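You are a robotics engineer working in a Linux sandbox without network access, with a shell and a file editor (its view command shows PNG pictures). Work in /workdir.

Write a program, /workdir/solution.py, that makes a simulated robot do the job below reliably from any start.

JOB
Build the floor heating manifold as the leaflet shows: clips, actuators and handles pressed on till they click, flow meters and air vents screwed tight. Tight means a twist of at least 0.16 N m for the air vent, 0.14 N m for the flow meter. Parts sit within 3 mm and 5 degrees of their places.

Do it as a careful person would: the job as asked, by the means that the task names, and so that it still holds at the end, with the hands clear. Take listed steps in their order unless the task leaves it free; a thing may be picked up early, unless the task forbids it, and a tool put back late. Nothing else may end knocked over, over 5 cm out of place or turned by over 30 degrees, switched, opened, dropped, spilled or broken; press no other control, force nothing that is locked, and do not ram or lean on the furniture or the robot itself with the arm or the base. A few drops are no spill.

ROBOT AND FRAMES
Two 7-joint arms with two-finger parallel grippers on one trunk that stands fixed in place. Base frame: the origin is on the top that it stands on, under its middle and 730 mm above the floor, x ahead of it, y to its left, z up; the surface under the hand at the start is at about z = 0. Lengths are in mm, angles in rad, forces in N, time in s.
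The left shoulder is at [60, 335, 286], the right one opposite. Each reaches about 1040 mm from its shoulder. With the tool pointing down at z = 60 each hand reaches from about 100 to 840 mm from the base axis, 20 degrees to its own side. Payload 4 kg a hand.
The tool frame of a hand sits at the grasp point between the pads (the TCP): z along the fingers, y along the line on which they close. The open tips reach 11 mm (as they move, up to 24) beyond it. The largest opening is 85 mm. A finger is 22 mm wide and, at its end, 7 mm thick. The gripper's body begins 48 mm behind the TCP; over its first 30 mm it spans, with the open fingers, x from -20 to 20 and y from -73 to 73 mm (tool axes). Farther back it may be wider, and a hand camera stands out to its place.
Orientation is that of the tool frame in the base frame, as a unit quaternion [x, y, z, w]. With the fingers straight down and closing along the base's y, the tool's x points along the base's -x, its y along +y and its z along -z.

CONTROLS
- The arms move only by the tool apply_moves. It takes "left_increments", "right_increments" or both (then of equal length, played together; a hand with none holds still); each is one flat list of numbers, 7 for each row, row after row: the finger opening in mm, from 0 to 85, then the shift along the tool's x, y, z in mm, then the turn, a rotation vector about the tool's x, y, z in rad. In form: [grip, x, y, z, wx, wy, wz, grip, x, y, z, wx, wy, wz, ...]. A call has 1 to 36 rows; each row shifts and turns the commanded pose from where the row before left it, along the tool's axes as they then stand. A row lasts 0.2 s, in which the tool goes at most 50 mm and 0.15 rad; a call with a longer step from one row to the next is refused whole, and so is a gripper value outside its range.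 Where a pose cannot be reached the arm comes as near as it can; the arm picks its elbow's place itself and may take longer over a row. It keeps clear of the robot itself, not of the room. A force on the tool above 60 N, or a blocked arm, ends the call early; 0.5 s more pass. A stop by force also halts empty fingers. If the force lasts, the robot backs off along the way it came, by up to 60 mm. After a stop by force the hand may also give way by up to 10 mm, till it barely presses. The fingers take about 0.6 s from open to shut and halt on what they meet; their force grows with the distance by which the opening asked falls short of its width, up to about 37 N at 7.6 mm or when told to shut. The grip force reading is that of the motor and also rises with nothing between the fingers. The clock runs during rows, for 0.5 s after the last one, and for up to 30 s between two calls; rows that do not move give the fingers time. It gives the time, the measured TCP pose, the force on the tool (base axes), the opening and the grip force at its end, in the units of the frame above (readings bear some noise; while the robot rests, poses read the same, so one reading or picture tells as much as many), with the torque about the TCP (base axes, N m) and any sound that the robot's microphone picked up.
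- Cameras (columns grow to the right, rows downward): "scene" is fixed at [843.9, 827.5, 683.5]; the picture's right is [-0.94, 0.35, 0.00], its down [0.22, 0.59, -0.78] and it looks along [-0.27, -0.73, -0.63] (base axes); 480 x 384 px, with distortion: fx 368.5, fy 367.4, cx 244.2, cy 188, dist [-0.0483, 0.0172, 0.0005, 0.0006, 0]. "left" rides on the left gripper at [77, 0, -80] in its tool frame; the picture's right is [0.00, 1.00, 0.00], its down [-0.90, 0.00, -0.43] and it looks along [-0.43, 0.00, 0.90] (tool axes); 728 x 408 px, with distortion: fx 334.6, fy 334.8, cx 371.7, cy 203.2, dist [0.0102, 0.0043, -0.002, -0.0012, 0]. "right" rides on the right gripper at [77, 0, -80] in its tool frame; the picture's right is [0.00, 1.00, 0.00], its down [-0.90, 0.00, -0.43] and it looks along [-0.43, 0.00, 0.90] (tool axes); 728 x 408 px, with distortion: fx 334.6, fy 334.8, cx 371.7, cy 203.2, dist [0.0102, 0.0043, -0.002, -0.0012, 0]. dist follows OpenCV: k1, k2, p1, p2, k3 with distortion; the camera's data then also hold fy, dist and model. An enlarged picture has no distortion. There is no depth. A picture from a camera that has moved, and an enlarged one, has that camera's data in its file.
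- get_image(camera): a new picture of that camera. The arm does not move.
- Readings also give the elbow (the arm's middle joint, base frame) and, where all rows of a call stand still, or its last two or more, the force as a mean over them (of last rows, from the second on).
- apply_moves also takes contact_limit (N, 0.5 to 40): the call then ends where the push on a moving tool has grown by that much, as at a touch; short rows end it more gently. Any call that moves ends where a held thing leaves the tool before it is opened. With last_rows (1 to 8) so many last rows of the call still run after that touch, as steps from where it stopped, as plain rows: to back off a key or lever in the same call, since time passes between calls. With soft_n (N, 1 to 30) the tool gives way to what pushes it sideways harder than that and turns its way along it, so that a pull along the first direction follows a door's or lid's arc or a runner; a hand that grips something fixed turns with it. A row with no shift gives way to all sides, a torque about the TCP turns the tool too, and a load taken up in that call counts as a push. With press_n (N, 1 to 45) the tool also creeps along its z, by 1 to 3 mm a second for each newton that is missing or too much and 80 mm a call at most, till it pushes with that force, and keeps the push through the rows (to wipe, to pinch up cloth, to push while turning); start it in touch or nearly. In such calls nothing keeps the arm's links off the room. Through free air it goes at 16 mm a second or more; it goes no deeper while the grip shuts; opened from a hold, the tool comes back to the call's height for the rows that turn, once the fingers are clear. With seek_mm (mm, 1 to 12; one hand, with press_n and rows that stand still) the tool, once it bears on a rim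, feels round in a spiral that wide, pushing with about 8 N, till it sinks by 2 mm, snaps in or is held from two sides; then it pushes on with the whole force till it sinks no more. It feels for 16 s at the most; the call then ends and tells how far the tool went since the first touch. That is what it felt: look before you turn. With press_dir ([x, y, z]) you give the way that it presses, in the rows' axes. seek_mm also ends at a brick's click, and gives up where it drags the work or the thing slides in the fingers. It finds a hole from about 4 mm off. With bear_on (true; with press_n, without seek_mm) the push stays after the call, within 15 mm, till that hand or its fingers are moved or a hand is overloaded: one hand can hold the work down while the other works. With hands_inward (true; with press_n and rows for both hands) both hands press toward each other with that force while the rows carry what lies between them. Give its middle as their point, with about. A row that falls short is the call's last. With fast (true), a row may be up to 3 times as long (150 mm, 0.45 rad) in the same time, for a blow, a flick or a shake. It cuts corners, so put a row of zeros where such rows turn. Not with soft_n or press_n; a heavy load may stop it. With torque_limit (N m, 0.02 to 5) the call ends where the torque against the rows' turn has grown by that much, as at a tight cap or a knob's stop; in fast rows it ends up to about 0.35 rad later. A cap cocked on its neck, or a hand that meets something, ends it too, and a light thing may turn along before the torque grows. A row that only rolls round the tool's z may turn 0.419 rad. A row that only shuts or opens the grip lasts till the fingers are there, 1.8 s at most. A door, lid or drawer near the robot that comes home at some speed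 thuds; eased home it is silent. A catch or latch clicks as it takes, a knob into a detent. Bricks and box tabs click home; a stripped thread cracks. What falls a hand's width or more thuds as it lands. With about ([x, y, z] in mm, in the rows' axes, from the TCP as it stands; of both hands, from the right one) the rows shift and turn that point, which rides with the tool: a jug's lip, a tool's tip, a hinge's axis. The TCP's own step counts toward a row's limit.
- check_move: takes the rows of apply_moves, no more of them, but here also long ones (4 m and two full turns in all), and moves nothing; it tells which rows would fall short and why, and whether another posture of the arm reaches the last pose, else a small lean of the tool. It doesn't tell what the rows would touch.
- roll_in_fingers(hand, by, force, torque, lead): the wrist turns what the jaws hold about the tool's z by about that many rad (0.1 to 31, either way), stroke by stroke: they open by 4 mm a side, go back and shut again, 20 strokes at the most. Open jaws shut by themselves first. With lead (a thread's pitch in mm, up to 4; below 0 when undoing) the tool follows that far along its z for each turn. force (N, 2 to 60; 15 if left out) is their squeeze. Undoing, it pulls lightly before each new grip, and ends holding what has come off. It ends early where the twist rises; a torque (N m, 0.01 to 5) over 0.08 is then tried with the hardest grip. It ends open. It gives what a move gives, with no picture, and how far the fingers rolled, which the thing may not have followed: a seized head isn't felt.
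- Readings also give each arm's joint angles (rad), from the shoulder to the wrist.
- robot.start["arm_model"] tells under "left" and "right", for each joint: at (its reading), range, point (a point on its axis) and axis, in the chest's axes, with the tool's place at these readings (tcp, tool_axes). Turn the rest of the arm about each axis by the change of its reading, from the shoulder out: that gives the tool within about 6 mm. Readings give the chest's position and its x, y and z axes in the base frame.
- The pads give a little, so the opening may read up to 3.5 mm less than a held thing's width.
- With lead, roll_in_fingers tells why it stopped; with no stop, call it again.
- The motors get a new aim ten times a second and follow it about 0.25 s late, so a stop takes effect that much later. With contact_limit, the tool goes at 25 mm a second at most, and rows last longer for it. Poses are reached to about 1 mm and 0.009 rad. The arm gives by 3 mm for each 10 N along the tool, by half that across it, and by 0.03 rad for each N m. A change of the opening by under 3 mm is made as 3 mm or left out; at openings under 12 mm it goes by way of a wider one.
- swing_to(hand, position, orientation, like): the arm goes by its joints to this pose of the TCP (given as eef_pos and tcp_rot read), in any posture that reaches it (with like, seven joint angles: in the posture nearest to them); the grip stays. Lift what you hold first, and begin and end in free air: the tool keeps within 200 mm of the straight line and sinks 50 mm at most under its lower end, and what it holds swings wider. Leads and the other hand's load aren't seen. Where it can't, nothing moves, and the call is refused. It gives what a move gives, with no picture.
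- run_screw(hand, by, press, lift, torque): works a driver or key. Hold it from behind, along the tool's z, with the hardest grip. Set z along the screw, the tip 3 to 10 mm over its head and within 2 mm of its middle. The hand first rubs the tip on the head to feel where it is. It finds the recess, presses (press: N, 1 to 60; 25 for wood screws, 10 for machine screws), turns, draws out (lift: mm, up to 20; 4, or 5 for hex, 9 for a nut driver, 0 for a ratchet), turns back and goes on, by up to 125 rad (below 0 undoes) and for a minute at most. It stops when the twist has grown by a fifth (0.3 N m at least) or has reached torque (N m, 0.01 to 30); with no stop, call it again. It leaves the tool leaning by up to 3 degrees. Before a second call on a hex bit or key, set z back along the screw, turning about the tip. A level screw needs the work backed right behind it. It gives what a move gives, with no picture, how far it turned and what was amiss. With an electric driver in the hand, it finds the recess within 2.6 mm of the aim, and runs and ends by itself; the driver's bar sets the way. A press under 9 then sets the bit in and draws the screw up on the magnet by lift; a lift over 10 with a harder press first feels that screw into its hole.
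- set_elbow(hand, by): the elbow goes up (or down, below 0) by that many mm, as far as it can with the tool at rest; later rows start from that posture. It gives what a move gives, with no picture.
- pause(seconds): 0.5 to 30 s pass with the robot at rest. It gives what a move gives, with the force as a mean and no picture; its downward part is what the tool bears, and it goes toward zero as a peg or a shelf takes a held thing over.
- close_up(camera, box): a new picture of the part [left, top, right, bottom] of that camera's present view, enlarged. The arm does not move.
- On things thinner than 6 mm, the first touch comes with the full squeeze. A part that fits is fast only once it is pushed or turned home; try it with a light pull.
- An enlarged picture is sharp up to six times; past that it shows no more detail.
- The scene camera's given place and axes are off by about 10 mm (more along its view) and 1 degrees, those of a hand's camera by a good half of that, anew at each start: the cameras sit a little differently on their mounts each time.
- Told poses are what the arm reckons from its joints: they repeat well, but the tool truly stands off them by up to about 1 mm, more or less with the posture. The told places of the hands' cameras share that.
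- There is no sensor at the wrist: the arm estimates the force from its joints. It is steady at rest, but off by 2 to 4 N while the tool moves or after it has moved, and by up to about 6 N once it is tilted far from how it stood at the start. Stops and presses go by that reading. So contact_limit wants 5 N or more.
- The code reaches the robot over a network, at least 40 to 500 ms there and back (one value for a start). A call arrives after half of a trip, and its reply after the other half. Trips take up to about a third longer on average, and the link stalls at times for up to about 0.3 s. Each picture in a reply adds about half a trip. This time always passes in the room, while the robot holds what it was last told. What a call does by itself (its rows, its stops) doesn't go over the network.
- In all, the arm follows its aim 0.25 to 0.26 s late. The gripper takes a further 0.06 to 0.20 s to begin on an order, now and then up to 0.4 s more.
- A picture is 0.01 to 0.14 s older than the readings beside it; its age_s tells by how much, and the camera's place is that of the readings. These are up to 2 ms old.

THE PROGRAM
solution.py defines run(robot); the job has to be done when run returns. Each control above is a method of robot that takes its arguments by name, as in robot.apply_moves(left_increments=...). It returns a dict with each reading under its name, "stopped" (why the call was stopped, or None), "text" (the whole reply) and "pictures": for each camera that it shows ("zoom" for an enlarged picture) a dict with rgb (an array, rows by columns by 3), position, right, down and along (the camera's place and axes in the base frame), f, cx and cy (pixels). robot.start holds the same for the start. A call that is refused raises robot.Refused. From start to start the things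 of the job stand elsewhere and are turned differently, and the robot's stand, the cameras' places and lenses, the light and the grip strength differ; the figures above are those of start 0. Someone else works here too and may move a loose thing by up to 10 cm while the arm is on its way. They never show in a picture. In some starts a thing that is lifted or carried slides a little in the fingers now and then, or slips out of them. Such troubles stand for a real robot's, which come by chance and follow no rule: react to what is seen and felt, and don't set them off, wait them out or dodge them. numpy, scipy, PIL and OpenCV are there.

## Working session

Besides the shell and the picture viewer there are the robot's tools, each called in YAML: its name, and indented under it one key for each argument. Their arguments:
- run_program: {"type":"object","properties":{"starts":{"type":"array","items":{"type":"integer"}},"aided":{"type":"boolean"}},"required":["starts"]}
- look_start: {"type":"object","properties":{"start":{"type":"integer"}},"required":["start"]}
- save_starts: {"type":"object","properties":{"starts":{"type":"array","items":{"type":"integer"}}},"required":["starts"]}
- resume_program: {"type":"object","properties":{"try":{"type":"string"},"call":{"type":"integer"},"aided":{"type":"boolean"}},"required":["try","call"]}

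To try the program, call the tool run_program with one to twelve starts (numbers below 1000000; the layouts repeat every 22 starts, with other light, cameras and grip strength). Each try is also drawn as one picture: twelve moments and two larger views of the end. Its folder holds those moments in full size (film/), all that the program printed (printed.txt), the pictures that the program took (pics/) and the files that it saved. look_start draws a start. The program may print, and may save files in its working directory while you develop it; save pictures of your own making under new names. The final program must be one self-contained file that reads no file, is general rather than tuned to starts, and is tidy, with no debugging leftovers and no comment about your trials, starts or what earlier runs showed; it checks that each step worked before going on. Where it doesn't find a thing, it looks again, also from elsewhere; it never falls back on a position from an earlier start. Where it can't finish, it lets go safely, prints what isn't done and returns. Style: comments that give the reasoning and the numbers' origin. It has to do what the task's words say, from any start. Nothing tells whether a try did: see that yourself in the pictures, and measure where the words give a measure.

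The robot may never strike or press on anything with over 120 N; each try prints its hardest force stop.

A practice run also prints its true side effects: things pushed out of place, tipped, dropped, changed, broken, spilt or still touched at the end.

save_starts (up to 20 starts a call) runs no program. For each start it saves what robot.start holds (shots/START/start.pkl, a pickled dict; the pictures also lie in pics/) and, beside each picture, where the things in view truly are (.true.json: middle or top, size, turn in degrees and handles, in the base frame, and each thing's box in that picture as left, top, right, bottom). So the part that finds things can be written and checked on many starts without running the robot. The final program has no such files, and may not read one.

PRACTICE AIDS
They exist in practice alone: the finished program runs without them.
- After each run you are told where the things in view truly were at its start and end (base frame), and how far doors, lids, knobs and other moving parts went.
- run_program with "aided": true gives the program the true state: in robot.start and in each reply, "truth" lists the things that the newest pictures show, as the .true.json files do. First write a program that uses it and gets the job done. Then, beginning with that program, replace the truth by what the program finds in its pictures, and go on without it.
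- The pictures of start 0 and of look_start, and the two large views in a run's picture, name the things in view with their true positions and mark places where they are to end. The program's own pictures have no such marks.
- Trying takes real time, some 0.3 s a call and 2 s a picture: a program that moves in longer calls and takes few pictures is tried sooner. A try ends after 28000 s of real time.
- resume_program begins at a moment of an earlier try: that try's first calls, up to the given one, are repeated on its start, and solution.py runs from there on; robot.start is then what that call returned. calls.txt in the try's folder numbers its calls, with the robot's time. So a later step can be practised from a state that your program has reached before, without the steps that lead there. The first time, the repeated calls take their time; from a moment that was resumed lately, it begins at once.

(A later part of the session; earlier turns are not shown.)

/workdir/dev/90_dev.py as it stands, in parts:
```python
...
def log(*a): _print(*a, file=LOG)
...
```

run_program:
  starts: [10,11,12,13,14,15,16,17,18,19]

```text
start 10: the program ran to its end; ended at 2304 s after 774 calls; force stops 0; side effects: none; picture: runs/024_start10/film.png
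truly, at the start (base frame, mm): flow bar middle [582.0, -60.0, 52.0], turned 90.0 degrees; dial thermometer middle [642.0, 283.0, 36.0], turned 90.0 degrees; return bar middle [648.0, -60.0, 52.0], turned 90.0 degrees; dial thermometer middle [642.0, 213.0, 36.0], turned 90.0 degrees; saddle clip middle [628.0, -341.0, 24.0], turned 41.0 degrees; saddle clip middle [540.0, -345.0, 24.0], turned -24.0 degrees; saddle clip middle [568.0, -397.0, 29.0], turned 90.0 degrees; saddle clip middle [688.0, -372.0, 24.0], turned 11.0 degrees; flow meter middle [363.0, 211.0, 26.0], turned 157.0 degrees; flow meter middle [556.0, 357.0, 26.0], turned 76.0 degrees; flow meter middle [670.0, 351.0, 25.0], turned -170.0 degrees; flow meter middle [504.0, 282.0, 26.0], turned 157.0 degrees; air vent middle [432.0, 205.0, 30.0], turned -1.0 degrees; air vent middle [412.0, 325.0, 30.0], turned 46.0 degrees; loop actuator middle [485.0, -322.0, 40.0], turned 90.0 degrees; loop actuator middle [485.0, -402.0, 40.0], turned 90.0 degrees
truly, at the end (base frame, mm): flow bar middle [406.0, -60.0, 63.0], turned 90.0 degrees; dial thermometer middle [406.0, -175.0, 96.0], turned 86.0 degrees; return bar middle [502.0, -59.0, 63.0], turned 90.0 degrees; dial thermometer middle [503.0, -174.0, 96.0], turned 95.0 degrees; saddle clip middle [502.0, 78.0, 69.0], turned -90.0 degrees; saddle clip middle [502.0, -142.0, 69.0], turned -90.0 degrees; saddle clip middle [406.0, -142.0, 69.0], turned 90.0 degrees; saddle clip middle [406.0, 78.0, 69.0], turned -90.0 degrees; flow meter middle [406.0, -7.0, 109.0], turned 100.0 degrees; flow meter middle [406.0, -107.0, 109.0], turned 59.0 degrees; flow meter middle [407.0, 43.0, 109.0], turned 77.0 degrees; flow meter middle [406.0, -57.0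, 109.0], turned 55.0 degrees; air vent middle [502.0, 113.0, 106.0], turned 49.0 degrees; air vent middle [407.0, 113.0, 106.0], turned 29.0 degrees; loop actuator middle [502.0, -7.0, 106.0], turned 96.0 degrees; loop actuator middle [502.0, -57.0, 106.0], turned 91.0 degrees

start 11: the program ran to its end; ended at 2490 s after 829 calls; force stops 0; side effects: none; picture: runs/024_start11/film.png
truly, at the start (base frame, mm): flow bar middle [582.0, 40.0, 52.0], turned 90.0 degrees; dial thermometer middle [642.0, 383.0, 36.0], turned 90.0 degrees; return bar middle [648.0, 40.0, 52.0], turned 90.0 degrees; dial thermometer middle [642.0, 313.0, 36.0], turned 90.0 degrees; saddle clip middle [552.0, -245.0, 24.0], turned 146.0 degrees; saddle clip middle [692.0, -370.0, 17.0], turned -51.0 degrees; saddle clip middle [558.0, -318.0, 24.0], turned -179.0 degrees; saddle clip middle [592.0, -400.0, 17.0], turned -79.0 degrees; flow meter middle [386.0, 470.0, 21.0], turned 124.0 degrees; flow meter middle [385.0, 423.0, 26.0], turned 49.0 degrees; flow meter middle [261.0, 347.0, 11.0], turned 161.0 degrees; flow meter middle [492.0, 445.0, 26.0], turned 136.0 degrees; air vent middle [528.0, 328.0, 30.0], turned -140.0 degrees; air vent middle [534.0, 391.0, 30.0], turned 119.0 degrees; loop actuator middle [500.0, -354.0, 34.0], turned -180.0 degrees; loop actuator middle [484.0, -269.0, 34.0], turned 170.0 degrees
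truly, at the end (base frame, mm): flow bar middle [407.0, 40.0, 63.0], turned 90.0 degrees; dial thermometer middle [407.0, -76.0, 96.0], turned 86.0 degrees; return bar middle [503.0, 41.0, 63.0], turned 90.0 degrees; dial thermometer middle [502.0, -75.0, 96.0], turned 87.0 degrees; saddle clip middle [407.0, 178.0, 69.0], turned -90.0 degrees; saddle clip middle [503.0, -42.0, 69.0], turned 90.0 degrees; saddle clip middle [407.0, -42.0, 69.0], turned -90.0 degrees; saddle clip middle [503.0, 178.0, 69.0], turned -90.0 degrees; flow meter middle [407.0, 93.0, 109.0], turned 78.0 degrees; flow meter middle [407.0, 43.0, 109.0], turned 66.0 degrees; flow meter middle [406.0, 143.0, 109.0], turned -13.0 degrees; flow meter middle [407.0, -7.0, 109.0], turned -105.0 degrees; air vent middle [502.0, 213.0, 106.0], turned 155.0 degrees; air vent middle [406.0, 213.0, 106.0], turned 36.0 degrees; loop actuator middle [503.0, 43.0, 106.0], turned 78.0 degrees; loop actuator middle [503.0, 93.0, 106.0], turned -94.0 degrees

start 12: the program ran to its end; ended at 2363 s after 813 calls; force stops 0; side effects: none; picture: runs/024_start12/film.png
truly, at the start (base frame, mm): flow bar middle [582.0, -60.0, 52.0], turned 90.0 degrees; dial thermometer middle [642.0, 283.0, 36.0], turned 90.0 degrees; return bar middle [648.0, -60.0, 52.0], turned 90.0 degrees; dial thermometer middle [642.0, 213.0, 36.0], turned 90.0 degrees; saddle clip middle [568.0, -297.0, 29.0], turned 90.0 degrees; saddle clip middle [602.0, -358.0, 24.0], turned 98.0 degrees; saddle clip middle [572.0, -492.0, 17.0], turned -63.0 degrees; saddle clip middle [674.0, -500.0, 9.0], turned -54.0 degrees; flow meter middle [427.0, 211.0, 26.0], turned -101.0 degrees; flow meter middle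 [548.0, 327.0, 26.0], turned 96.0 degrees; flow meter middle [625.0, 167.0, 26.0], turned -137.0 degrees; flow meter middle [520.0, 395.0, 11.0], turned 88.0 degrees; air vent middle [483.0, 222.0, 30.0], turned -12.0 degrees; air vent middle [365.0, 323.0, 30.0], turned 9.0 degrees; loop actuator middle [503.0, -460.0, 34.0], turned -13.0 degrees; loop actuator middle [426.0, -231.0, 34.0], turned -70.0 degrees
truly, at the end (base frame, mm): flow bar middle [407.0, -60.0, 63.0], turned 90.0 degrees; dial thermometer middle [407.0, -176.0, 96.0], turned 96.0 degrees; return bar middle [502.0, -59.0, 63.0], turned 90.0 degrees; dial thermometer middle [503.0, -174.0, 96.0], turned 98.0 degrees; saddle clip middle [407.0, -142.0, 69.0], turned 90.0 degrees; saddle clip middle [406.0, 78.0, 69.0], turned -90.0 degrees; saddle clip middle [503.0, -142.0, 69.0], turned -90.0 degrees; saddle clip middle [502.0, 78.0, 69.0], turned -90.0 degrees; flow meter middle [407.0, -57.0, 109.0], turned 172.0 degrees; flow meter middle [406.0, 43.0, 109.0], turned 72.0 degrees; flow meter middle [406.0, -7.0, 109.0], turned 107.0 degrees; flow meter middle [407.0, -107.0, 109.0], turned 171.0 degrees; air vent middle [406.0, 113.0, 106.0], turned 80.0 degrees; air vent middle [502.0, 114.0, 106.0], turned 112.0 degrees; loop actuator middle [502.0, -56.0, 106.0], turned -76.0 degrees; loop actuator middle [502.0, 44.0, 106.0], turned 128.0 degrees

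start 13: the program ran to its end; ended at 2771 s after 918 calls; force stops 0; side effects: none; picture: runs/024_start13/film.png
truly, at the start (base frame, mm): flow bar middle [582.0, -60.0, 52.0], turned 90.0 degrees; dial thermometer middle [642.0, 283.0, 36.0], turned 90.0 degrees; return bar middle [648.0, -60.0, 52.0], turned 90.0 degrees; dial thermometer middle [642.0, 213.0, 36.0], turned 90.0 degrees; saddle clip middle [568.0, -297.0, 29.0], turned 90.0 degrees; saddle clip middle [570.0, -421.0, 24.0], turned 63.0 degrees; saddle clip middle [677.0, -336.0, 24.0], turned -160.0 degrees; saddle clip middle [558.0, -493.0, 19.0], turned -72.0 degrees; flow meter middle [397.0, 177.0, 26.0], turned -135.0 degrees; flow meter middle [388.0, 230.0, 26.0], turned 12.0 degrees; flow meter middle [423.0, 433.0, 11.0], turned -90.0 degrees; flow meter middle [428.0, 319.0, 26.0], turned 127.0 degrees; air vent middle [556.0, 160.0, 30.0], turned 168.0 degrees; air vent middle [615.0, 337.0, 30.0], turned -36.0 degrees; loop actuator middle [448.0, -251.0, 34.0], turned 149.0 degrees; loop actuator middle [511.0, -432.0, 34.0], turned -36.0 degrees
truly, at the end (base frame, mm): flow bar middle [406.0, -59.0, 63.0], turned 90.0 degrees; dial thermometer middle [407.0, -175.0, 96.0], turned 98.0 degrees; return bar middle [502.0, -58.0, 63.0], turned 90.0 degrees; dial thermometer middle [502.0, -173.0, 96.0], turned 91.0 degrees; saddle clip middle [406.0, -142.0, 69.0], turned 90.0 degrees; saddle clip middle [406.0, 78.0, 69.0], turned -91.0 degrees; saddle clip middle [502.0, -142.0, 69.0], turned -90.0 degrees; saddle clip middle [502.0, 78.0, 69.0], turned -90.0 degrees; flow meter middle [406.0, -106.0, 109.0], turned 75.0 degrees; flow meter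 middle [406.0, -56.0, 109.0], turned -121.0 degrees; flow meter middle [406.0, 44.0, 109.0], turned 95.0 degrees; flow meter middle [406.0, -6.0, 109.0], turned -80.0 degrees; air vent middle [502.0, 114.0, 106.0], turned 125.0 degrees; air vent middle [406.0, 114.0, 106.0], turned -137.0 degrees; loop actuator middle [502.0, 44.0, 106.0], turned -102.0 degrees; loop actuator middle [502.0, -56.0, 106.0], turned -155.0 degrees

start 14: the program ran to its end; ended at 2350 s after 885 calls; force stops 0; side effects: none; picture: runs/024_start14/film.png
truly, at the start (base frame, mm): flow bar middle [582.0, 41.0, 52.0], turned 90.0 degrees; dial thermometer middle [642.0, 383.0, 36.0], turned 90.0 degrees; return bar middle [648.0, 41.0, 52.0], turned 90.0 degrees; dial thermometer middle [642.0, 313.0, 36.0], turned 90.0 degrees; saddle clip middle [642.0, -395.0, 18.0], turned -75.0 degrees; saddle clip middle [568.0, -247.0, 29.0], turned 90.0 degrees; saddle clip middle [552.0, -317.0, 24.0], turned -142.0 degrees; saddle clip middle [556.0, -394.0, 18.0], turned -83.0 degrees; flow meter middle [508.0, 299.0, 26.0], turned 177.0 degrees; flow meter middle [587.0, 395.0, 26.0], turned 98.0 degrees; flow meter middle [444.0, 314.0, 26.0], turned 140.0 degrees; flow meter middle [392.0, 361.0, 26.0], turned -155.0 degrees; air vent middle [590.0, 303.0, 30.0], turned -173.0 degrees; air vent middle [505.0, 458.0, 30.0], turned -77.0 degrees; loop actuator middle [273.0, -228.0, 19.0], turned -6.0 degrees; loop actuator middle [490.0, -196.0, 34.0], turned -86.0 degrees
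truly, at the end (base frame, mm): flow bar middle [406.0, 42.0, 63.0], turned 90.0 degrees; dial thermometer middle [406.0, -73.0, 96.0], turned 97.0 degrees; return bar middle [503.0, 42.0, 63.0], turned 90.0 degrees; dial thermometer middle [503.0, -73.0, 96.0], turned 94.0 degrees; saddle clip middle [503.0, 179.0, 69.0], turned 90.0 degrees; saddle clip middle [407.0, -41.0, 69.0], turned 91.0 degrees; saddle clip middle [407.0, 179.0, 69.0], turned -91.0 degrees; saddle clip middle [503.0, -41.0, 69.0], turned -90.0 degrees; flow meter middle [406.0, 94.0, 109.0], turned 171.0 degrees; flow meter middle [406.0, 44.0, 109.0], turned 71.0 degrees; flow meter middle [406.0, 144.0, 109.0], turned -155.0 degrees; flow meter middle [407.0, -6.0, 109.0], turned 79.0 degrees; air vent middle [502.0, 214.0, 106.0], turned 133.0 degrees; air vent middle [406.0, 214.0, 106.0], turned 83.0 degrees; loop actuator middle [503.0, -6.0, 106.0], turned -157.0 degrees; loop actuator middle [503.0, 44.0, 106.0], turned 84.0 degrees

start 15: the program ran to its end; ended at 2218 s after 858 calls; force stops 0; side effects: none; picture: runs/024_start15/film.png
truly, at the start (base frame, mm): flow bar middle [582.0, -60.0, 52.0], turned 90.0 degrees; dial thermometer middle [642.0, 283.0, 36.0], turned 90.0 degrees; return bar middle [648.0, -60.0, 52.0], turned 90.0 degrees; dial thermometer middle [642.0, 213.0, 36.0], turned 90.0 degrees; saddle clip middle [576.0, -349.0, 24.0], turned 51.0 degrees; saddle clip middle [682.0, -462.0, 24.0], turned -29.0 degrees; saddle clip middle [667.0, -404.0, 24.0], turned -26.0 degrees; saddle clip middle [530.0, -433.0, 24.0], turned 79.0 degrees; flow meter middle [427.0, 410.0, 11.0], turned -58.0 degrees; flow meter middle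 [376.0, 337.0, 26.0], turned -78.0 degrees; flow meter middle [562.0, 187.0, 26.0], turned -145.0 degrees; flow meter middle [461.0, 390.0, 11.0], turned -21.0 degrees; air vent middle [462.0, 182.0, 30.0], turned -139.0 degrees; air vent middle [655.0, 346.0, 30.0], turned 164.0 degrees; loop actuator middle [491.0, -384.0, 34.0], turned -69.0 degrees; loop actuator middle [391.0, -602.0, 19.0], turned -92.0 degrees
truly, at the end (base frame, mm): flow bar middle [407.0, -60.0, 63.0], turned 90.0 degrees; dial thermometer middle [408.0, -175.0, 96.0], turned 91.0 degrees; return bar middle [502.0, -59.0, 63.0], turned 90.0 degrees; dial thermometer middle [503.0, -175.0, 96.0], turned 89.0 degrees; saddle clip middle [407.0, -142.0, 69.0], turned -90.0 degrees; saddle clip middle [407.0, 78.0, 69.0], turned -90.0 degrees; saddle clip middle [503.0, 78.0, 69.0], turned -90.0 degrees; saddle clip middle [503.0, -142.0, 69.0], turned -90.0 degrees; flow meter middle [406.0, -8.0, 109.0], turned 118.0 degrees; flow meter middle [406.0, 42.0, 109.0], turned -105.0 degrees; flow meter middle [407.0, -58.0, 109.0], turned -106.0 degrees; flow meter middle [407.0, -108.0, 109.0], turned 94.0 degrees; air vent middle [502.0, 113.0, 106.0], turned 81.0 degrees; air vent middle [406.0, 112.0, 106.0], turned 51.0 degrees; loop actuator middle [502.0, -7.0, 106.0], turned -43.0 degrees; loop actuator middle [502.0, -107.0, 106.0], turned -53.0 degrees

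start 16: the program ran to its end; ended at 2558 s after 915 calls; force stops 0; side effects: none; picture: runs/024_start16/film.png
truly, at the start (base frame, mm): flow bar middle [532.0, -10.0, 52.0], turned 90.0 degrees; dial thermometer middle [592.0, 333.0, 36.0], turned 90.0 degrees; return bar middle [598.0, -10.0, 52.0], turned 90.0 degrees; dial thermometer middle [592.0, 263.0, 36.0], turned 90.0 degrees; saddle clip middle [518.0, -247.0, 29.0], turned 90.0 degrees; saddle clip middle [518.0, -297.0, 29.0], turned 90.0 degrees; saddle clip middle [546.0, -387.0, 24.0], turned -35.0 degrees; saddle clip middle [478.0, -409.0, 24.0], turned -111.0 degrees; flow meter middle [336.0, 233.0, 26.0], turned -115.0 degrees; flow meter middle [436.0, 402.0, 26.0], turned 114.0 degrees; flow meter middle [318.0, 446.0, 11.0], turned 98.0 degrees; flow meter middle [591.0, 386.0, 26.0], turned 156.0 degrees; air vent middle [512.0, 240.0, 30.0], turned 147.0 degrees; air vent middle [491.0, 357.0, 30.0], turned 57.0 degrees; loop actuator middle [360.0, -211.0, 34.0], turned -171.0 degrees; loop actuator middle [380.0, -284.0, 34.0], turned -110.0 degrees
truly, at the end (base frame, mm): flow bar middle [356.0, -10.0, 63.0], turned 90.0 degrees; dial thermometer middle [356.0, -125.0, 96.0], turned 91.0 degrees; return bar middle [452.0, -8.0, 63.0], turned 90.0 degrees; dial thermometer middle [452.0, -124.0, 96.0], turned 96.0 degrees; saddle clip middle [356.0, 128.0, 69.0], turned 90.0 degrees; saddle clip middle [356.0, -92.0, 69.0], turned 89.0 degrees; saddle clip middle [452.0, -92.0, 69.0], turned -91.0 degrees; saddle clip middle [452.0, 128.0, 69.0], turned -90.0 degrees; flow meter middle [356.0, 43.0, 109.0], turned 15.0 degrees; flow meter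 middle [356.0, 93.0, 109.0], turned -44.0 degrees; flow meter middle [356.0, -57.0, 109.0], turned 46.0 degrees; flow meter middle [356.0, -7.0, 109.0], turned -69.0 degrees; air vent middle [452.0, 164.0, 106.0], turned 77.0 degrees; air vent middle [355.0, 163.0, 106.0], turned 80.0 degrees; loop actuator middle [452.0, 44.0, 106.0], turned -154.0 degrees; loop actuator middle [452.0, -6.0, 106.0], turned -23.0 degrees

start 17: the program ran to its end; ended at 2263 s after 828 calls; force stops 0; side effects: none; picture: runs/024_start17/film.png
truly, at the start (base frame, mm): flow bar middle [582.0, -10.0, 52.0], turned 90.0 degrees; dial thermometer middle [642.0, 333.0, 36.0], turned 90.0 degrees; return bar middle [648.0, -10.0, 52.0], turned 90.0 degrees; dial thermometer middle [642.0, 263.0, 36.0], turned 90.0 degrees; saddle clip middle [568.0, -247.0, 29.0], turned 90.0 degrees; saddle clip middle [546.0, -302.0, 24.0], turned -177.0 degrees; saddle clip middle [536.0, -447.0, 18.0], turned -77.0 degrees; saddle clip middle [567.0, -360.0, 24.0], turned 75.0 degrees; flow meter middle [368.0, 222.0, 26.0], turned 57.0 degrees; flow meter middle [398.0, 313.0, 26.0], turned -13.0 degrees; flow meter middle [468.0, 254.0, 26.0], turned -174.0 degrees; flow meter middle [416.0, 368.0, 26.0], turned -172.0 degrees; air vent middle [569.0, 229.0, 30.0], turned 38.0 degrees; air vent middle [528.0, 408.0, 30.0], turned -27.0 degrees; loop actuator middle [463.0, -242.0, 34.0], turned -76.0 degrees; loop actuator middle [438.0, -427.0, 34.0], turned 20.0 degrees
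truly, at the end (base frame, mm): flow bar middle [407.0, -9.0, 63.0], turned 90.0 degrees; dial thermometer middle [408.0, -125.0, 96.0], turned 84.0 degrees; return bar middle [502.0, -10.0, 63.0], turned 90.0 degrees; dial thermometer middle [502.0, -126.0, 96.0], turned 94.0 degrees; saddle clip middle [407.0, -92.0, 69.0], turned 90.0 degrees; saddle clip middle [503.0, -92.0, 69.0], turned 90.0 degrees; saddle clip middle [503.0, 128.0, 69.0], turned -91.0 degrees; saddle clip middle [407.0, 128.0, 69.0], turned -90.0 degrees; flow meter middle [406.0, 93.0, 109.0], turned 113.0 degrees; flow meter middle [407.0, -7.0, 109.0], turned 110.0 degrees; flow meter middle [407.0, -57.0, 109.0], turned -41.0 degrees; flow meter middle [407.0, 43.0, 109.0], turned 99.0 degrees; air vent middle [502.0, 162.0, 106.0], turned 111.0 degrees; air vent middle [406.0, 163.0, 106.0], turned 84.0 degrees; loop actuator middle [502.0, 92.0, 106.0], turned 65.0 degrees; loop actuator middle [502.0, -8.0, 106.0], turned 49.0 degrees

start 18: the program ran to its end; ended at 2725 s after 964 calls; force stops 0; side effects: none; picture: runs/024_start18/film.png
truly, at the start (base frame, mm): flow bar middle [582.0, -60.0, 52.0], turned 90.0 degrees; dial thermometer middle [642.0, 283.0, 36.0], turned 90.0 degrees; return bar middle [648.0, -60.0, 52.0], turned 90.0 degrees; dial thermometer middle [642.0, 213.0, 36.0], turned 90.0 degrees; saddle clip middle [580.0, -300.0, 24.0], turned 26.0 degrees; saddle clip middle [531.0, -343.0, 24.0], turned 2.0 degrees; saddle clip middle [586.0, -393.0, 24.0], turned -53.0 degrees; saddle clip middle [638.0, -343.0, 24.0], turned -11.0 degrees; flow meter middle [551.0, 202.0, 26.0], turned 63.0 degrees; flow meter middle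 [485.0, 431.0, 11.0], turned -49.0 degrees; flow meter middle [536.0, 139.0, 26.0], turned -100.0 degrees; flow meter middle [588.0, 306.0, 26.0], turned -129.0 degrees; air vent middle [457.0, 151.0, 30.0], turned -27.0 degrees; air vent middle [502.0, 263.0, 30.0], turned -62.0 degrees; loop actuator middle [462.0, -519.0, 19.0], turned -72.0 degrees; loop actuator middle [409.0, -250.0, 34.0], turned -159.0 degrees
truly, at the end (base frame, mm): flow bar middle [407.0, -59.0, 63.0], turned 90.0 degrees; dial thermometer middle [408.0, -175.0, 96.0], turned 91.0 degrees; return bar middle [503.0, -59.0, 63.0], turned 90.0 degrees; dial thermometer middle [503.0, -175.0, 96.0], turned 82.0 degrees; saddle clip middle [407.0, 78.0, 69.0], turned -90.0 degrees; saddle clip middle [503.0, 78.0, 69.0], turned -90.0 degrees; saddle clip middle [407.0, -142.0, 69.0], turned -90.0 degrees; saddle clip middle [503.0, -142.0, 69.0], turned -90.0 degrees; flow meter middle [407.0, -57.0, 109.0], turned 87.0 degrees; flow meter middle [406.0, -7.0, 109.0], turned 130.0 degrees; flow meter middle [407.0, -107.0, 109.0], turned -101.0 degrees; flow meter middle [406.0, 43.0, 109.0], turned 106.0 degrees; air vent middle [406.0, 113.0, 106.0], turned 87.0 degrees; air vent middle [502.0, 114.0, 106.0], turned 62.0 degrees; loop actuator middle [503.0, -56.0, 106.0], turned 34.0 degrees; loop actuator middle [502.0, 44.0, 106.0], turned 32.0 degrees

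start 19: the program ran to its end; ended at 3246 s after 1182 calls; force stops 0; side effects: mf vent1 on the floor; picture: runs/024_start19/film.png
truly, at the start (base frame, mm): flow bar middle [582.0, 40.0, 52.0], turned 90.0 degrees; dial thermometer middle [642.0, 383.0, 36.0], turned 90.0 degrees; return bar middle [648.0, 40.0, 52.0], turned 90.0 degrees; dial thermometer middle [642.0, 313.0, 36.0], turned 90.0 degrees; saddle clip middle [688.0, -225.0, 21.0], turned 21.0 degrees; saddle clip middle [585.0, -200.0, 24.0], turned 75.0 degrees; saddle clip middle [684.0, -394.0, 18.0], turned -90.0 degrees; saddle clip middle [568.0, -347.0, 29.0], turned 90.0 degrees; flow meter middle [531.0, 260.0, 26.0], turned -123.0 degrees; flow meter middle [555.0, 490.0, 11.0], turned 104.0 degrees; flow meter middle [438.0, 291.0, 26.0], turned 148.0 degrees; flow meter middle [435.0, 348.0, 26.0], turned 67.0 degrees; air vent middle [404.0, 478.0, 21.0], turned 91.0 degrees; air vent middle [409.0, 412.0, 30.0], turned -4.0 degrees; loop actuator middle [485.0, -222.0, 40.0], turned 90.0 degrees; loop actuator middle [506.0, -318.0, 34.0], turned 93.0 degrees
truly, at the end (base frame, mm): flow bar middle [406.0, 41.0, 63.0], turned 90.0 degrees; dial thermometer middle [642.0, 383.0, 36.0], turned 90.0 degrees; return bar middle [502.0, 41.0, 63.0], turned 90.0 degrees; dial thermometer middle [642.0, 313.0, 36.0], turned 90.0 degrees; saddle clip middle [406.0, 178.0, 69.0], turned -90.0 degrees; saddle clip middle [502.0, -42.0, 69.0], turned 90.0 degrees; saddle clip middle [502.0, 178.0, 69.0], turned -89.0 degrees; saddle clip middle [406.0, -42.0, 69.0], turned 90.0 degrees; flow meter middle [406.0, -6.0, 109.0], turned -22.0 degrees; flow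 meter middle [406.0, 44.0, 109.0], turned -55.0 degrees; flow meter middle [406.0, 94.0, 109.0], turned -80.0 degrees; flow meter middle [406.0, 144.0, 109.0], turned 58.0 degrees; air vent middle [39.0, 714.0, -715.0], turned 166.0 degrees; air vent middle [406.0, 214.0, 106.0], turned 74.0 degrees; loop actuator middle [485.0, -222.0, 40.0], turned 90.0 degrees; loop actuator middle [506.0, -318.0, 34.0], turned 93.0 degrees
```

```bash
cd /workdir; for s in 10 11 12 13 14 15 16 17 18 19; do echo "--- $s"; grep "^!!\|^LEFT\|^== end\|REFUSED\|Error\|File" runs/024_start$s/log.txt | cut -c1-190; done
```

```text
--- 10
LEFT []
== end #774 cpu 173 pics 192 {'apply_moves': 2589, 'sim': 2304, 'get_image': 106, 'close_up': 152, 'swing_to': 23, 'roll_in_fingers': 1554} 383 MB
--- 11
!! #453 air vent at 145 mm on the flow bar: the air vent is not where it was
LEFT []
== end #829 cpu 186 pics 203 {'apply_moves': 2726, 'sim': 2489, 'get_image': 109, 'close_up': 157, 'swing_to': 24, 'roll_in_fingers': 1601} 388 MB
--- 12
LEFT []
== end #813 cpu 162 pics 197 {'apply_moves': 2634, 'sim': 2362, 'get_image': 92, 'close_up': 129, 'roll_in_fingers': 1583, 'swing_to': 34} 391 MB
--- 13
!! #516 air vent at 145 mm on the flow bar: the air vent does not find its seat
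!! #611 actuator at 75 mm on the return bar: the actuator is not where it was
LEFT []
== end #918 cpu 199 pics 228 {'apply_moves': 3148, 'sim': 2771, 'get_image': 135, 'close_up': 191, 'swing_to': 38, 'roll_in_fingers': 1498} 391 MB
--- 14
!! #208 clip at -110 mm on the return bar: the clip does not click
LEFT []
== end #885 cpu 182 pics 211 {'apply_moves': 2712, 'sim': 2350, 'get_image': 84, 'close_up': 108, 'swing_to': 19, 'roll_in_fingers': 1552} 391 MB
--- 15
LEFT []
== end #858 cpu 180 pics 206 {'apply_moves': 2580, 'sim': 2217, 'get_image': 83, 'close_up': 121, 'roll_in_fingers': 1409, 'swing_to': 17} 384 MB
--- 16
!! #238 clip at 110 mm on the return bar: the clip slipped out of the fingers
!! #391 flow meter at 25 mm on the flow bar: the flow meter slipped out of the fingers
!! #644 actuator at 25 mm on the return bar: the actuator slipped out of the fingers
!! #747 actuator at -75 mm on the return bar: the actuator slipped out of the fingers
LEFT []
== end #915 cpu 192 pics 223 {'apply_moves': 2929, 'sim': 2557, 'get_image': 118, 'close_up': 147, 'swing_to': 33, 'roll_in_fingers': 1428} 379 MB
--- 17
!! #259 clip at 110 mm on the return bar: the clip has shifted in the fingers
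!! #260 clip at 110 mm on the return bar: the clip slipped out of the fingers
!! #504 air vent at 145 mm on the return bar: there is no free way
LEFT []
== end #828 cpu 172 pics 204 {'apply_moves': 2620, 'sim': 2262, 'get_image': 83, 'close_up': 105, 'roll_in_fingers': 1507} 384 MB
--- 18
!! #195 clip at 110 mm on the flow bar: the clip has shifted in the fingers
!! #196 clip at 110 mm on the flow bar: the clip slipped out of the fingers
!! #545 air vent at 145 mm on the return bar: the air vent slipped out of the fingers
!! #698 actuator at -25 mm on the return bar: the actuator has shifted in the fingers
!! #699 actuator at -25 mm on the return bar: the actuator slipped out of the fingers
!! #719 actuator at -25 mm on the return bar: the actuator slipped out of the fingers
!! #746 actuator at -25 mm on the return bar: the actuator slipped out of the fingers
!! #761 actuator at -25 mm on the return bar: the actuator has shifted in the fingers
!! #762 actuator at -25 mm on the return bar: the actuator slipped out of the fingers
LEFT []
== end #964 cpu 208 pics 241 {'apply_moves': 3107, 'sim': 2724, 'get_image': 126, 'close_up': 147, 'roll_in_fingers': 1579} 382 MB
--- 19
   REFUSED swing_to it found no way there; nothing moved [0.34, 0.64, 0.56, 1.78, 1.41, -0.05, 0.57] [0.11, 0.66, 0.24, 1.72, 0.7, 0.25, 0.99] [ 729.3 -425.6  203. ] [ 695.9 -455.5  151.5]
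!! #263 flow meter at 75 mm on the flow bar: the flow meter slipped out of the fingers
!! #500 air vent at 145 mm on the flow bar: the air vent slipped out of the fingers
!! #572 air vent at 145 mm on the return bar: the air vent slipped out of the fingers
!! #680 air vent at 145 mm on the return bar: no air vent is to be found
!! #780 air vent at 145 mm on the return bar: no air vent is to be found
!! #880 air vent at 145 mm on the return bar: no air vent is to be found
!! #980 air vent at 145 mm on the return bar: no air vent is to be found
!! #1080 air vent at 145 mm on the return bar: no air vent is to be found
!! #1180 air vent at 145 mm on the return bar: no air vent is to be found
!! #1180 GAVE UP air vent at 145 mm on the return bar: gave up
LEFT ['air vent at 145 mm on the return bar', 'actuator at 75 mm on the return bar', 'actuator at 25 mm on the return bar', 'actuator at -25 mm on the return bar', 'actuator at -75 mm on the
== end #1181 cpu 384 pics 414 {'apply_moves': 3342, 'sim': 3245, 'get_image': 315, 'close_up': 69, 'swing_to': 27, 'roll_in_fingers': 1259} 387 MB
```

```bash
cd /workdir; cat > ctx.sh <<'E'
# ctx.sh RUN CALL BEFORE AFTER
grep -v " swing " runs/$1/log.txt | grep -m1 -B${3:-5} -A${4:-3} "^!! #$2 " | cut -c1-${5:-210}
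E
for x in "19 263" "19 500" "19 572" "16 238" "16 391" "16 644" "16 747"; do set -- $x; echo "--- $x"; sh ctx.sh 024_start$1 $2 6 2; done
```

```text
--- 19 263
  #254 update [260.3 -79.8] flow meter[259.5 -83.6  26.3] t96 q0.81; flow meter[280.2  18.8  26.3] t96 q0.81; flow meter[222.4  16.2  26.3] t96 q0.74; blue thermometer[ 244.3 -187.8   36.7] t0 q0.69
  take r flow meter[259.5 -83.6  26.3] t96 q0.81 w16/32 c2.9 lean -39 z 43.7
   #258 see flow meter q0.88 [ 0.2 -2.2  0.2] [ 0.  -0.  -0.1]
   #261 apply r {} [254.9 -64.6  44. ] F [1.5 2.2 0.2] Mz 0.13 w 16.1 
  put [-217.2 -149.9   62.2] lean 56 tilt 0
   #263 apply r {} [-216.9 -153.2  219.8] F [0.6 0.6 1. ] Mz 0.39 w 0.0 heard: thud | stopped in row 36 (right hand): the held thing left the tool; the commanded pose is now the measured one
!! #263 flow meter at 75 mm on the flow bar: the flow meter slipped out of the fingers
  #271 update [-199.6 -143.3] flow meter[-163.6 -114.3   26.3] t96 q0.80; air vent[-149.8  -16.1   25.3] t73 q0.41; actuator[-290.4  -31.9   40. ] t0 q0.61
== #271 fetch flow meter at 75 mm on the flow bar (cpu 108, pics 74, 1164 s, sim 611)
--- 19 500
== #487 fetch air vent at 145 mm on the flow bar (cpu 149, pics 125, 2999 s, sim 1408)
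  #494 update [343.9  45.3] air vent[343.5  45.1  30. ] t89 q0.72; air vent[412.6  52.2  18.5] t129 q0.75
  take l air vent[343.5  45.1  30. ] t89 q0.72 w30/46 c1.0 lean -40 z 44.7
   #497 see air vent q0.75 [-0.2  0.1  0. ] [ 0.  -0.  -0.1]
   #499 apply l {} [331.5  45.   44.3] F [-1.2  1.3  2.5] Mz -0.16 w 29.7 
   #500 apply l {} [331.2  45.7  83.5] F [0.6 2.  3. ] Mz -0.21 w 0.0 stopped in row 4 (left hand): the held thing left the tool; the commanded pose is now the measured one
!! #500 air vent at 145 mm on the flow bar: the air vent slipped out of the fingers
  #508 update [342.9  45.4] air vent[344.7  45.2  30. ] t89 q0.71; air vent[412.7  52.3  18.3] t130 q0.75
== #508 fetch air vent at 145 mm on the flow bar (cpu 154, pics 132, 3095 s, sim 1455)
--- 19 572
  #565 update [339.7  19.1] air vent[340.2  24.1  30. ] t90 q0.76
  take l air vent[340.2  24.1  30. ] t90 q0.76 w30/46 c1.1 lean -35 z 44.9
   #568 see air vent q0.79 [-0.1  0.2 -0. ] [ 0.  -0.  -0.1]
   #570 apply l {} [329.4  23.4  45.6] F [-1.7  0.9 -0.4] Mz -0.22 w 29.7 
  put [294.9   0.   50.5] lean 55 tilt 0
   #572 apply l {} [326.1 111.2  96.5] F [-0.5  2.4 -0.9] Mz 0.13 w 0.0 stopped in row 9 (left hand): the held thing left the tool; the commanded pose is now the measured one
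!! #572 air vent at 145 mm on the return bar: the air vent slipped out of the fingers
   #573 apply l {} [325.9 111.1  97.4] F [ 0.  3. -2.] Mz 0.18 w 0.0 heard: thud, thud
   #574 apply l {} [325.9 111.   97.3] F [ 0.1  3.  -2.1] Mz 0.18 w 85.1 heard: thud, thud
--- 16 238
   #229 apply r {'contact_limit': 5} [-319.3 -105.2   40.7] F [-1.3  0.3  1.7] Mz -0.04 w 48.4 
  take r clip[-300.5 -100.1   29. ] t0 q0.55 w48/64 c0.3 lean 0 z 43.0
   #233 see clip q0.82 [1.2 0.8 0.1] [0.  0.  0.1]
   #236 apply r {} [-299.2  -99.2   44.1] F [ 1.8  1.3 -0.7] Mz 0.03 w 48.4 
== #237 mount clip at 110 mm on the return bar (cpu 81, pics 67, 1060 s, sim 575)
   #238 apply r {} [-113.6 -128.4  164. ] F [ 1.1  1.2 -1.9] Mz 0.07 w 0.0 heard: thud | stopped in row 12 (right hand): the held thing left the tool; the commanded pose is now the measured one
!! #238 clip at 110 mm on the return bar: the clip slipped out of the fingers
  #246 update [-113.6 -128.3] clip[-136.5 -122.5   24. ] t90 q0.60
== #246 fetch clip at 110 mm on the return bar (cpu 86, pics 70, 1088 s, sim 592)
--- 16 391
   #380 hand flow meter q0.55 [-2.2 -0.3  0.1] [0.2 1.4 0.2]
   #382 apply r {'contact_limit': 5} [-219.7 -159.3   63. ] F [ 0.8  1.1 -0.4] Mz 0.04 w 15.7 STOP
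  take r flow meter[-200.1 -159.2   43. ] t0 q0.55 w16/34 c0.3 lean 0 z 62.0
   #387 see flow meter q0.83 [1.3 1.2 0. ] [ 0.   0.  -4.1]
   #390 apply r {} [-198.8 -158.5   62. ] F [ 1.9  1.1 -0.1] Mz -0.01 w 15.7 hardest press of base, trunk or arm so far: 34 N
   #391 apply r {} [-199.  -158.5  109.6] F [ 1.   2.2 -2.4] Mz -0.12 w 0.0 hardest press of base, trunk or arm so far: 34 N | stopped in row 4 (right hand): the held thing left the tool; the commanded pose is 
!! #391 flow meter at 25 mm on the flow bar: the flow meter slipped out of the fingers
  #399 update [-199.1 -158.4] flow meter[-199.5 -158.3   43. ] t0 q0.69; red handle[-282.8 -213.2   23.5] t90 q0.82; blue handle[-343.2 -227.1   23.5] t89 q0.86
== #399 fetch flow meter at 25 mm on the flow bar (cpu 116, pics 104, 1955 s, sim 1018)
--- 16 644
== #636 fetch actuator at 25 mm on the return bar (cpu 153, pics 158, 4090 s, sim 1985)
  take r actuator[-540.3  -40.    25. ] t0 q0.55 w38/54 c0.3 lean 0 z 42.0
   #638 see actuator q0.77 [ 0.7 -0.8  0.1] [-0.   0.1 -0.7]
   #641 apply r {} [-540.1  -40.7   43.9] F [1.  1.9 1.1] Mz 0.05 w 37.5 hardest press of base, trunk or arm so far: 34 N
== #642 mount actuator at 25 mm on the return bar (cpu 156, pics 159, 4111 s, sim 2000)
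   #644 apply r {} [ -16.3 -140.4  160.4] F [ 0.6  1.9 -0.6] Mz -0.11 w 0.0 heard: thud | hardest press of base, trunk or arm so far: 34 N | stopped in row 23 (right hand): the held thing left the tool; the com
!! #644 actuator at 25 mm on the return bar: the actuator slipped out of the fingers
  #652 update [ -16.3 -140.1] actuator[ -57.4 -151.1   40. ] t0 q0.78; blue handle[-68.2  -1.6  43. ] t127 q0.37
== #652 fetch actuator at 25 mm on the return bar (cpu 158, pics 162, 4143 s, sim 2022)
--- 16 747
   #737 hand actuator q0.61 [-2.8  0.   3.2] [ 0.1 -0.9  0.1]
   #739 apply r {'contact_limit': 5} [-371.2  -79.7   50.7] F [1.2 1.  3.9] Mz -0.11 w 37.5 hardest press of base, trunk or arm so far: 34 N
  take r actuator[-380.3  -79.7   40. ] t0 q0.55 w38/54 c0.3 lean 0 z 57.0
   #743 see actuator q0.78 [-0.4 -0.8  0.3] [-0.1  0.1  2.3]
   #746 apply r {} [-381.   -80.3   58.2] F [0.5 1.8 0.4] Mz -0.16 w 37.2 hardest press of base, trunk or arm so far: 34 N
   #747 apply r {} [-380.   -80.7  103.5] F [ 0.8  1.3 -1.4] Mz -0.07 w 0.0 hardest press of base, trunk or arm so far: 34 N | stopped in row 4 (right hand): the held thing left the tool; the commanded pose is 
!! #747 actuator at -75 mm on the return bar: the actuator slipped out of the fingers
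  #755 update [-379.6  -80.7] actuator[-380.1  -79.5   40. ] t0 q0.80; blue handle[-342.7 -227.4   23.5] t90 q0.85
== #755 fetch actuator at -75 mm on the return bar (cpu 175, pics 187, 4489 s, sim 2239)
```

```bash
cd /workdir; for s in 10 11 12 13 14 15 16 17 18 19; do grep -m1 -n "hardest press" runs/024_start$s/log.txt | cut -c1-200 | sed "s/^/$s: /"; done; for s in 0 1 2 3 4 5 6 7 8 9; do grep -m1 -n "hardest press" runs/019_start$s/log.txt | cut -c1-200 | sed "s/^/$s: /"; done; grep -m1 -B12 "hardest press" runs/024_start16/log.txt | cut -c1-250
```

```text
16: 166:   #310 apply r {} [381.   -4.6  47.4] F [-0.8  2.6 -1.3] Mz -0.36 w 14.8 the right upper arm leant on something, up to 34 N | hardest press of base, trunk or arm so far: 34 N
   #285 hand clip q0.33 [-0.   0.2 -1.4] [-0.1 -0.1 -0.1]
   #286 local bar [1.2 0.5 0.1]
   #289 centre [-0.3  0.2] [ 0.4 -0.4] Tz 84.8
   #290 apply r {'contact_limit': 5} [110.5 -48.6  86. ] F [-0.2  0.5  0.6] Mz -0.01 w 48.4 STOP
   #291 apply r {'press_n': 25} [109.8 -48.3  84.7] F [ -6.1 -10.   24.8] Mz 0.02 w 48.4 heard: snap
   #292 apply r {'press_n': 2} [109.9 -48.3  84.8] F [ 0.3 -2.3  1.8] Mz 0.03 w 48.4 
   #296 local bar [1.3 0.2 0.1]
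   #296 see clip q0.84 [-0.5  0.3  0.3] [ 0.7 -0.  -0.1]
== #296 fetch flow meter at 75 mm on the flow bar (cpu 94, pics 81, 1265 s, sim 701)
  #303 update [384.  -33.1] flow meter[383.9 -33.3  26.3] t96 q0.76; air vent[337.7 -88.   30. ] t89 q0.76
  take r flow meter[383.9 -33.3  26.3] t96 q0.76 w16/32 c2.8 lean -50 z 41.6
   #307 see flow meter q0.66 [-1.1  3.9  0. ] [-0.   0.   0.2]
   #310 apply r {} [381.   -4.6  47.4] F [-0.8  2.6 -1.3] Mz -0.36 w 14.8 the right upper arm leant on something, up to 34 N | hardest press of base, trunk or arm so far: 34 N
```

```bash
cd /workdir; for x in "17 259" "18 195" "18 545" "18 698" "18 719" "18 746" "18 761"; do set -- $x; echo "--- $x"; sh ctx.sh 024_start$1 $2 7 4 190; done
```

```text
--- 17 259
== #245 fetch clip at 110 mm on the return bar (cpu 84, pics 68, 1054 s, sim 553)
  #252 update [-466.4  -81.8] clip[-466.2  -82.1   16.7] t90 q0.69; actuator[-445.7   16.9   34. ] t89 q0.63
  take r clip[-466.2  -82.1   16.7] t90 q0.69 w48/64 c3.2 lean -36 z 38.3
   #255 see clip q0.45 [-0.1  1.3 -0.1] [0.  0.  0.2]
   #257 apply r {} [-471.4  -95.8   38.9] F [0.7 0.3 1.5] Mz 0.37 w 48.3 
  put [-422.6  -86.    42.3] lean 60 tilt 0
   #259 apply r {} [-428.3  -80.7  111.8] F [ 2.8 -1.9  2. ] Mz 0.21 w 24.5 stopped in row 18 (right hand): the held thing left the tool; the commanded pose is now the measured one
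!! #259 clip at 110 mm on the return bar: the clip has shifted in the fingers
!! #260 clip at 110 mm on the return bar: the clip slipped out of the fingers
  #268 update [-408.1  -71.7] clip[-425.2  -38.1   29. ] t0 q0.72; actuator[-445.8   16.9   33.8] t89 q0.71; actuator[-390.9   83.2   34. ] t89 q0.52
== #268 fetch clip at 110 mm on the return bar (cpu 89, pics 75, 1121 s, sim 601)
  #274 update [-425.2  -38.1] clip[-424.5  -38.5   29. ] t0 q0.71; actuator[-445.8   16.9   34. ] t89 q0.75
--- 18 195
== #181 fetch clip at 110 mm on the flow bar (cpu 76, pics 52, 870 s, sim 450)
  #188 update [-310.8  -75. ] clip[-310.7  -75.    24. ] t89 q0.58; clip[-268.1 -124.3   24. ] t89 q0.63; actuator[-379.3    0.5   40. ] t0 q0.75; clip[-311.2 -182.5   24. ] t89 q0.69
  take r clip[-310.7  -75.    24. ] t89 q0.58 w48/64 c1.3 lean -29 z 42.9
   #191 see clip q0.63 [-0.   0.5 -0. ] [ 0.  -0.  -0.1]
   #193 apply r {} [-310.8  -84.9   43.1] F [-0.6  1.7 -2.9] Mz 0.16 w 48.5 
  put [-398.9  -99.9   39.9] lean 59 tilt 0
   #195 apply r {} [-325.8  -74.   107. ] F [-0.6  2.7 -2.6] Mz 0.23 w 6.0 stopped in row 10 (right hand): the held thing left the tool; the commanded pose is now the measured one
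!! #195 clip at 110 mm on the flow bar: the clip has shifted in the fingers
!! #196 clip at 110 mm on the flow bar: the clip slipped out of the fingers
  #204 update [-318.2  -64.3] clip[-285.5  -84.5   29. ] t180 q0.67; clip[-268.1 -124.3   24. ] t90 q0.61; actuator[-379.3    0.4   40. ] t0 q0.76; actuator[-277.6   41.4   34. ] t90 q0.59; 
== #204 fetch clip at 110 mm on the flow bar (cpu 83, pics 59, 959 s, sim 511)
  #210 update [-268.1 -124.3] clip[-268.4 -124.2   24. ] t89 q0.62; clip[-285.9  -84.    29. ] t180 q0.67; clip[-311.5 -182.3   24. ] t89 q0.69
--- 18 545
== #531 fetch air vent at 145 mm on the return bar (cpu 139, pics 136, 3686 s, sim 1693)
  #538 update [295.4 -52. ] air vent[295.3 -51.1  30. ] t90 q0.70
  take l air vent[295.3 -51.1  30. ] t90 q0.70 w30/46 c1.2 lean -29 z 46.7
   #541 see air vent q0.71 [ 0.3 -1.1 -0. ] [ 0.   0.  -0.1]
   #543 apply l {} [300.  -61.   47.5] F [-0.4 -0.1  1.3] Mz -0.08 w 29.6 
  put [254.4 -48.4  49.6] lean 60 tilt 0
   #545 apply l {} [254.7 -48.5  75.2] F [-0.2  0.7  1.6] Mz 0.02 w 0.0 stopped in row 25 (left hand): the held thing left the tool; the commanded pose is now the measured one
!! #545 air vent at 145 mm on the return bar: the air vent slipped out of the fingers
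  #553 update [239.6 -39.6] air vent[213.4 -31.5  30. ] t89 q0.75; blue thermometer[ 244.8 -191.4   36.3] t0 q0.74
== #553 fetch air vent at 145 mm on the return bar (cpu 142, pics 143, 3764 s, sim 1748)
  #559 update [213.4 -31.5] air vent[213.7 -31.5  30. ] t90 q0.77
  take l air vent[213.7 -31.5  30. ] t90 q0.77 w30/46 c0.6 lean 0 z 45.3
--- 18 698
   #687 hand actuator q0.58 [-3.7 -0.1  3.7] [-0.  -0.6 -0. ]
   #689 apply r {'contact_limit': 5} [-309.9   -0.1   52.4] F [ 1.5  2.4 -4.1] Mz 0.20 w 37.6 STOP
  take r actuator[-300.2   -0.2   40. ] t0 q0.55 w38/54 c0.3 lean 0 z 57.0
   #693 see actuator q0.88 [ 0.4 -0.   0.4] [ 0.1  0.  -3. ]
   #696 apply r {} [-300.1   -0.1   59. ] F [ 1.8  0.4 -2.8] Mz 0.10 w 37.6 
== #697 mount actuator at -25 mm on the return bar (cpu 173, pics 176, 4500 s, sim 2169)
   #698 apply r {} [-301.6 -124.9  169.2] F [ 0.1  2.6 -3. ] Mz -0.08 w 21.6 heard: thud | stopped in row 8 (right hand): the held thing left the tool; the commanded pose is now the measured
!! #698 actuator at -25 mm on the return bar: the actuator has shifted in the fingers
!! #699 actuator at -25 mm on the return bar: the actuator slipped out of the fingers
  #707 update [-301.5 -124.9] actuator[-297.5 -166.9   34. ] t90 q0.78; blue handle[-395.9 -191.7   23.5] t90 q0.82
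== #707 fetch actuator at -25 mm on the return bar (cpu 174, pics 179, 4522 s, sim 2186)
  #713 update [-486.3   -6. ] actuator[-486.1   -6.1   19. ] t89 q0.77
--- 18 719
  #707 update [-301.5 -124.9] actuator[-297.5 -166.9   34. ] t90 q0.78; blue handle[-395.9 -191.7   23.5] t90 q0.82
== #707 fetch actuator at -25 mm on the return bar (cpu 174, pics 179, 4522 s, sim 2186)
  #713 update [-486.3   -6. ] actuator[-486.1   -6.1   19. ] t89 q0.77
  take r actuator[-486.1   -6.1   19. ] t89 q0.77 w38/54 c1.2 lean -39 z 35.2
   #716 see actuator q0.66 [-0.1 -0.5 -0. ] [-0.   0.1 -0.2]
   #718 apply r {} [-484.5  -11.3   36. ] F [ 0.2  0.7 -3.3] Mz 0.07 w 37.2 
   #719 apply r {} [-484.7  -11.7   78.2] F [ 0.1  0.3 -3.8] Mz -0.06 w 0.0 stopped in row 4 (right hand): the held thing left the tool; the commanded pose is now the measured one
!! #719 actuator at -25 mm on the return bar: the actuator slipped out of the fingers
  #727 update [-486.1   -6.9] actuator[-483.6    4.5   19. ] t90 q0.75; red handle[-461.7 -163.6    8.5] t90 q0.82
== #727 fetch actuator at -25 mm on the return bar (cpu 180, pics 186, 4577 s, sim 2228)
  take r actuator[-483.6    4.5   19. ] t90 q0.75 w38/48 c1.7 lean -39 z 34.6
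   #730 see actuator q0.65 [-0.1 -0.5  0.3] [-0.   0.1 -0.2]
--- 18 746
   #735 hand actuator q0.77 [ 3.9 -0.  -0.6] [-0.   1.2 -0. ]
   #735 hand actuator q0.73 [-3.7  0.1  3.2] [ 0.1 -0.9  0.1]
   #737 apply r {'contact_limit': 5} [-311.5  -31.3   55.9] F [-1.1  2.5 -5.3] Mz 0.23 w 37.2 STOP
  take r actuator[-300.   -20.1   40. ] t0 q0.55 w38/54 c0.3 lean 0 z 57.0
   #742 see actuator q0.84 [0.1 0.2 0.3] [0.1 0.  2.8]
   #745 apply r {} [-299.5  -19.7   58.8] F [ 1.4  1.7 -1. ] Mz -0.01 w 37.6 
   #746 apply r {} [-299.4  -20.3  103. ] F [ 1.   1.5 -2.6] Mz -0.09 w 0.0 stopped in row 4 (right hand): the held thing left the tool; the commanded pose is now the measured one
!! #746 actuator at -25 mm on the return bar: the actuator slipped out of the fingers
  #754 update [-299.8  -20.5] actuator[-300.   -19.7   40. ] t0 q0.80; actuator[-297.1 -166.6   34. ] t89 q0.77
== #754 fetch actuator at -25 mm on the return bar (cpu 185, pics 192, 4668 s, sim 2292)
  take r actuator[-300.   -19.7   40. ] t0 q0.80 w38/54 c0.3 lean 0 z 57.0
   #757 see actuator q0.79 [-0.1  0.2  0.4] [-0.1  0.   4.6]
--- 18 761
!! #746 actuator at -25 mm on the return bar: the actuator slipped out of the fingers
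  #754 update [-299.8  -20.5] actuator[-300.   -19.7   40. ] t0 q0.80; actuator[-297.1 -166.6   34. ] t89 q0.77
== #754 fetch actuator at -25 mm on the return bar (cpu 185, pics 192, 4668 s, sim 2292)
  take r actuator[-300.   -19.7   40. ] t0 q0.80 w38/54 c0.3 lean 0 z 57.0
   #757 see actuator q0.79 [-0.1  0.2  0.4] [-0.1  0.   4.6]
   #760 apply r {} [-299.8  -20.5   58.7] F [-0.6  0.4 -2.7] Mz -0.07 w 37.2 
   #761 apply r {} [-299.9  -19.7  103.3] F [ 2.   1.1 -2.5] Mz -0.04 w 14.8 stopped in row 4 (right hand): the held thing left the tool; the commanded pose is now the measured one
!! #761 actuator at -25 mm on the return bar: the actuator has shifted in the fingers
!! #762 actuator at -25 mm on the return bar: the actuator slipped out of the fingers
  #770 update [-300.1  -20. ] actuator[-299.2  -20.5   40. ] t0 q0.78; actuator[-297.5 -166.9   34. ] t90 q0.76
== #770 fetch actuator at -25 mm on the return bar (cpu 188, pics 196, 4713 s, sim 2323)
  take r actuator[-299.2  -20.5   40. ] t0 q0.78 w38/54 c0.3 lean 0 z 57.0
```

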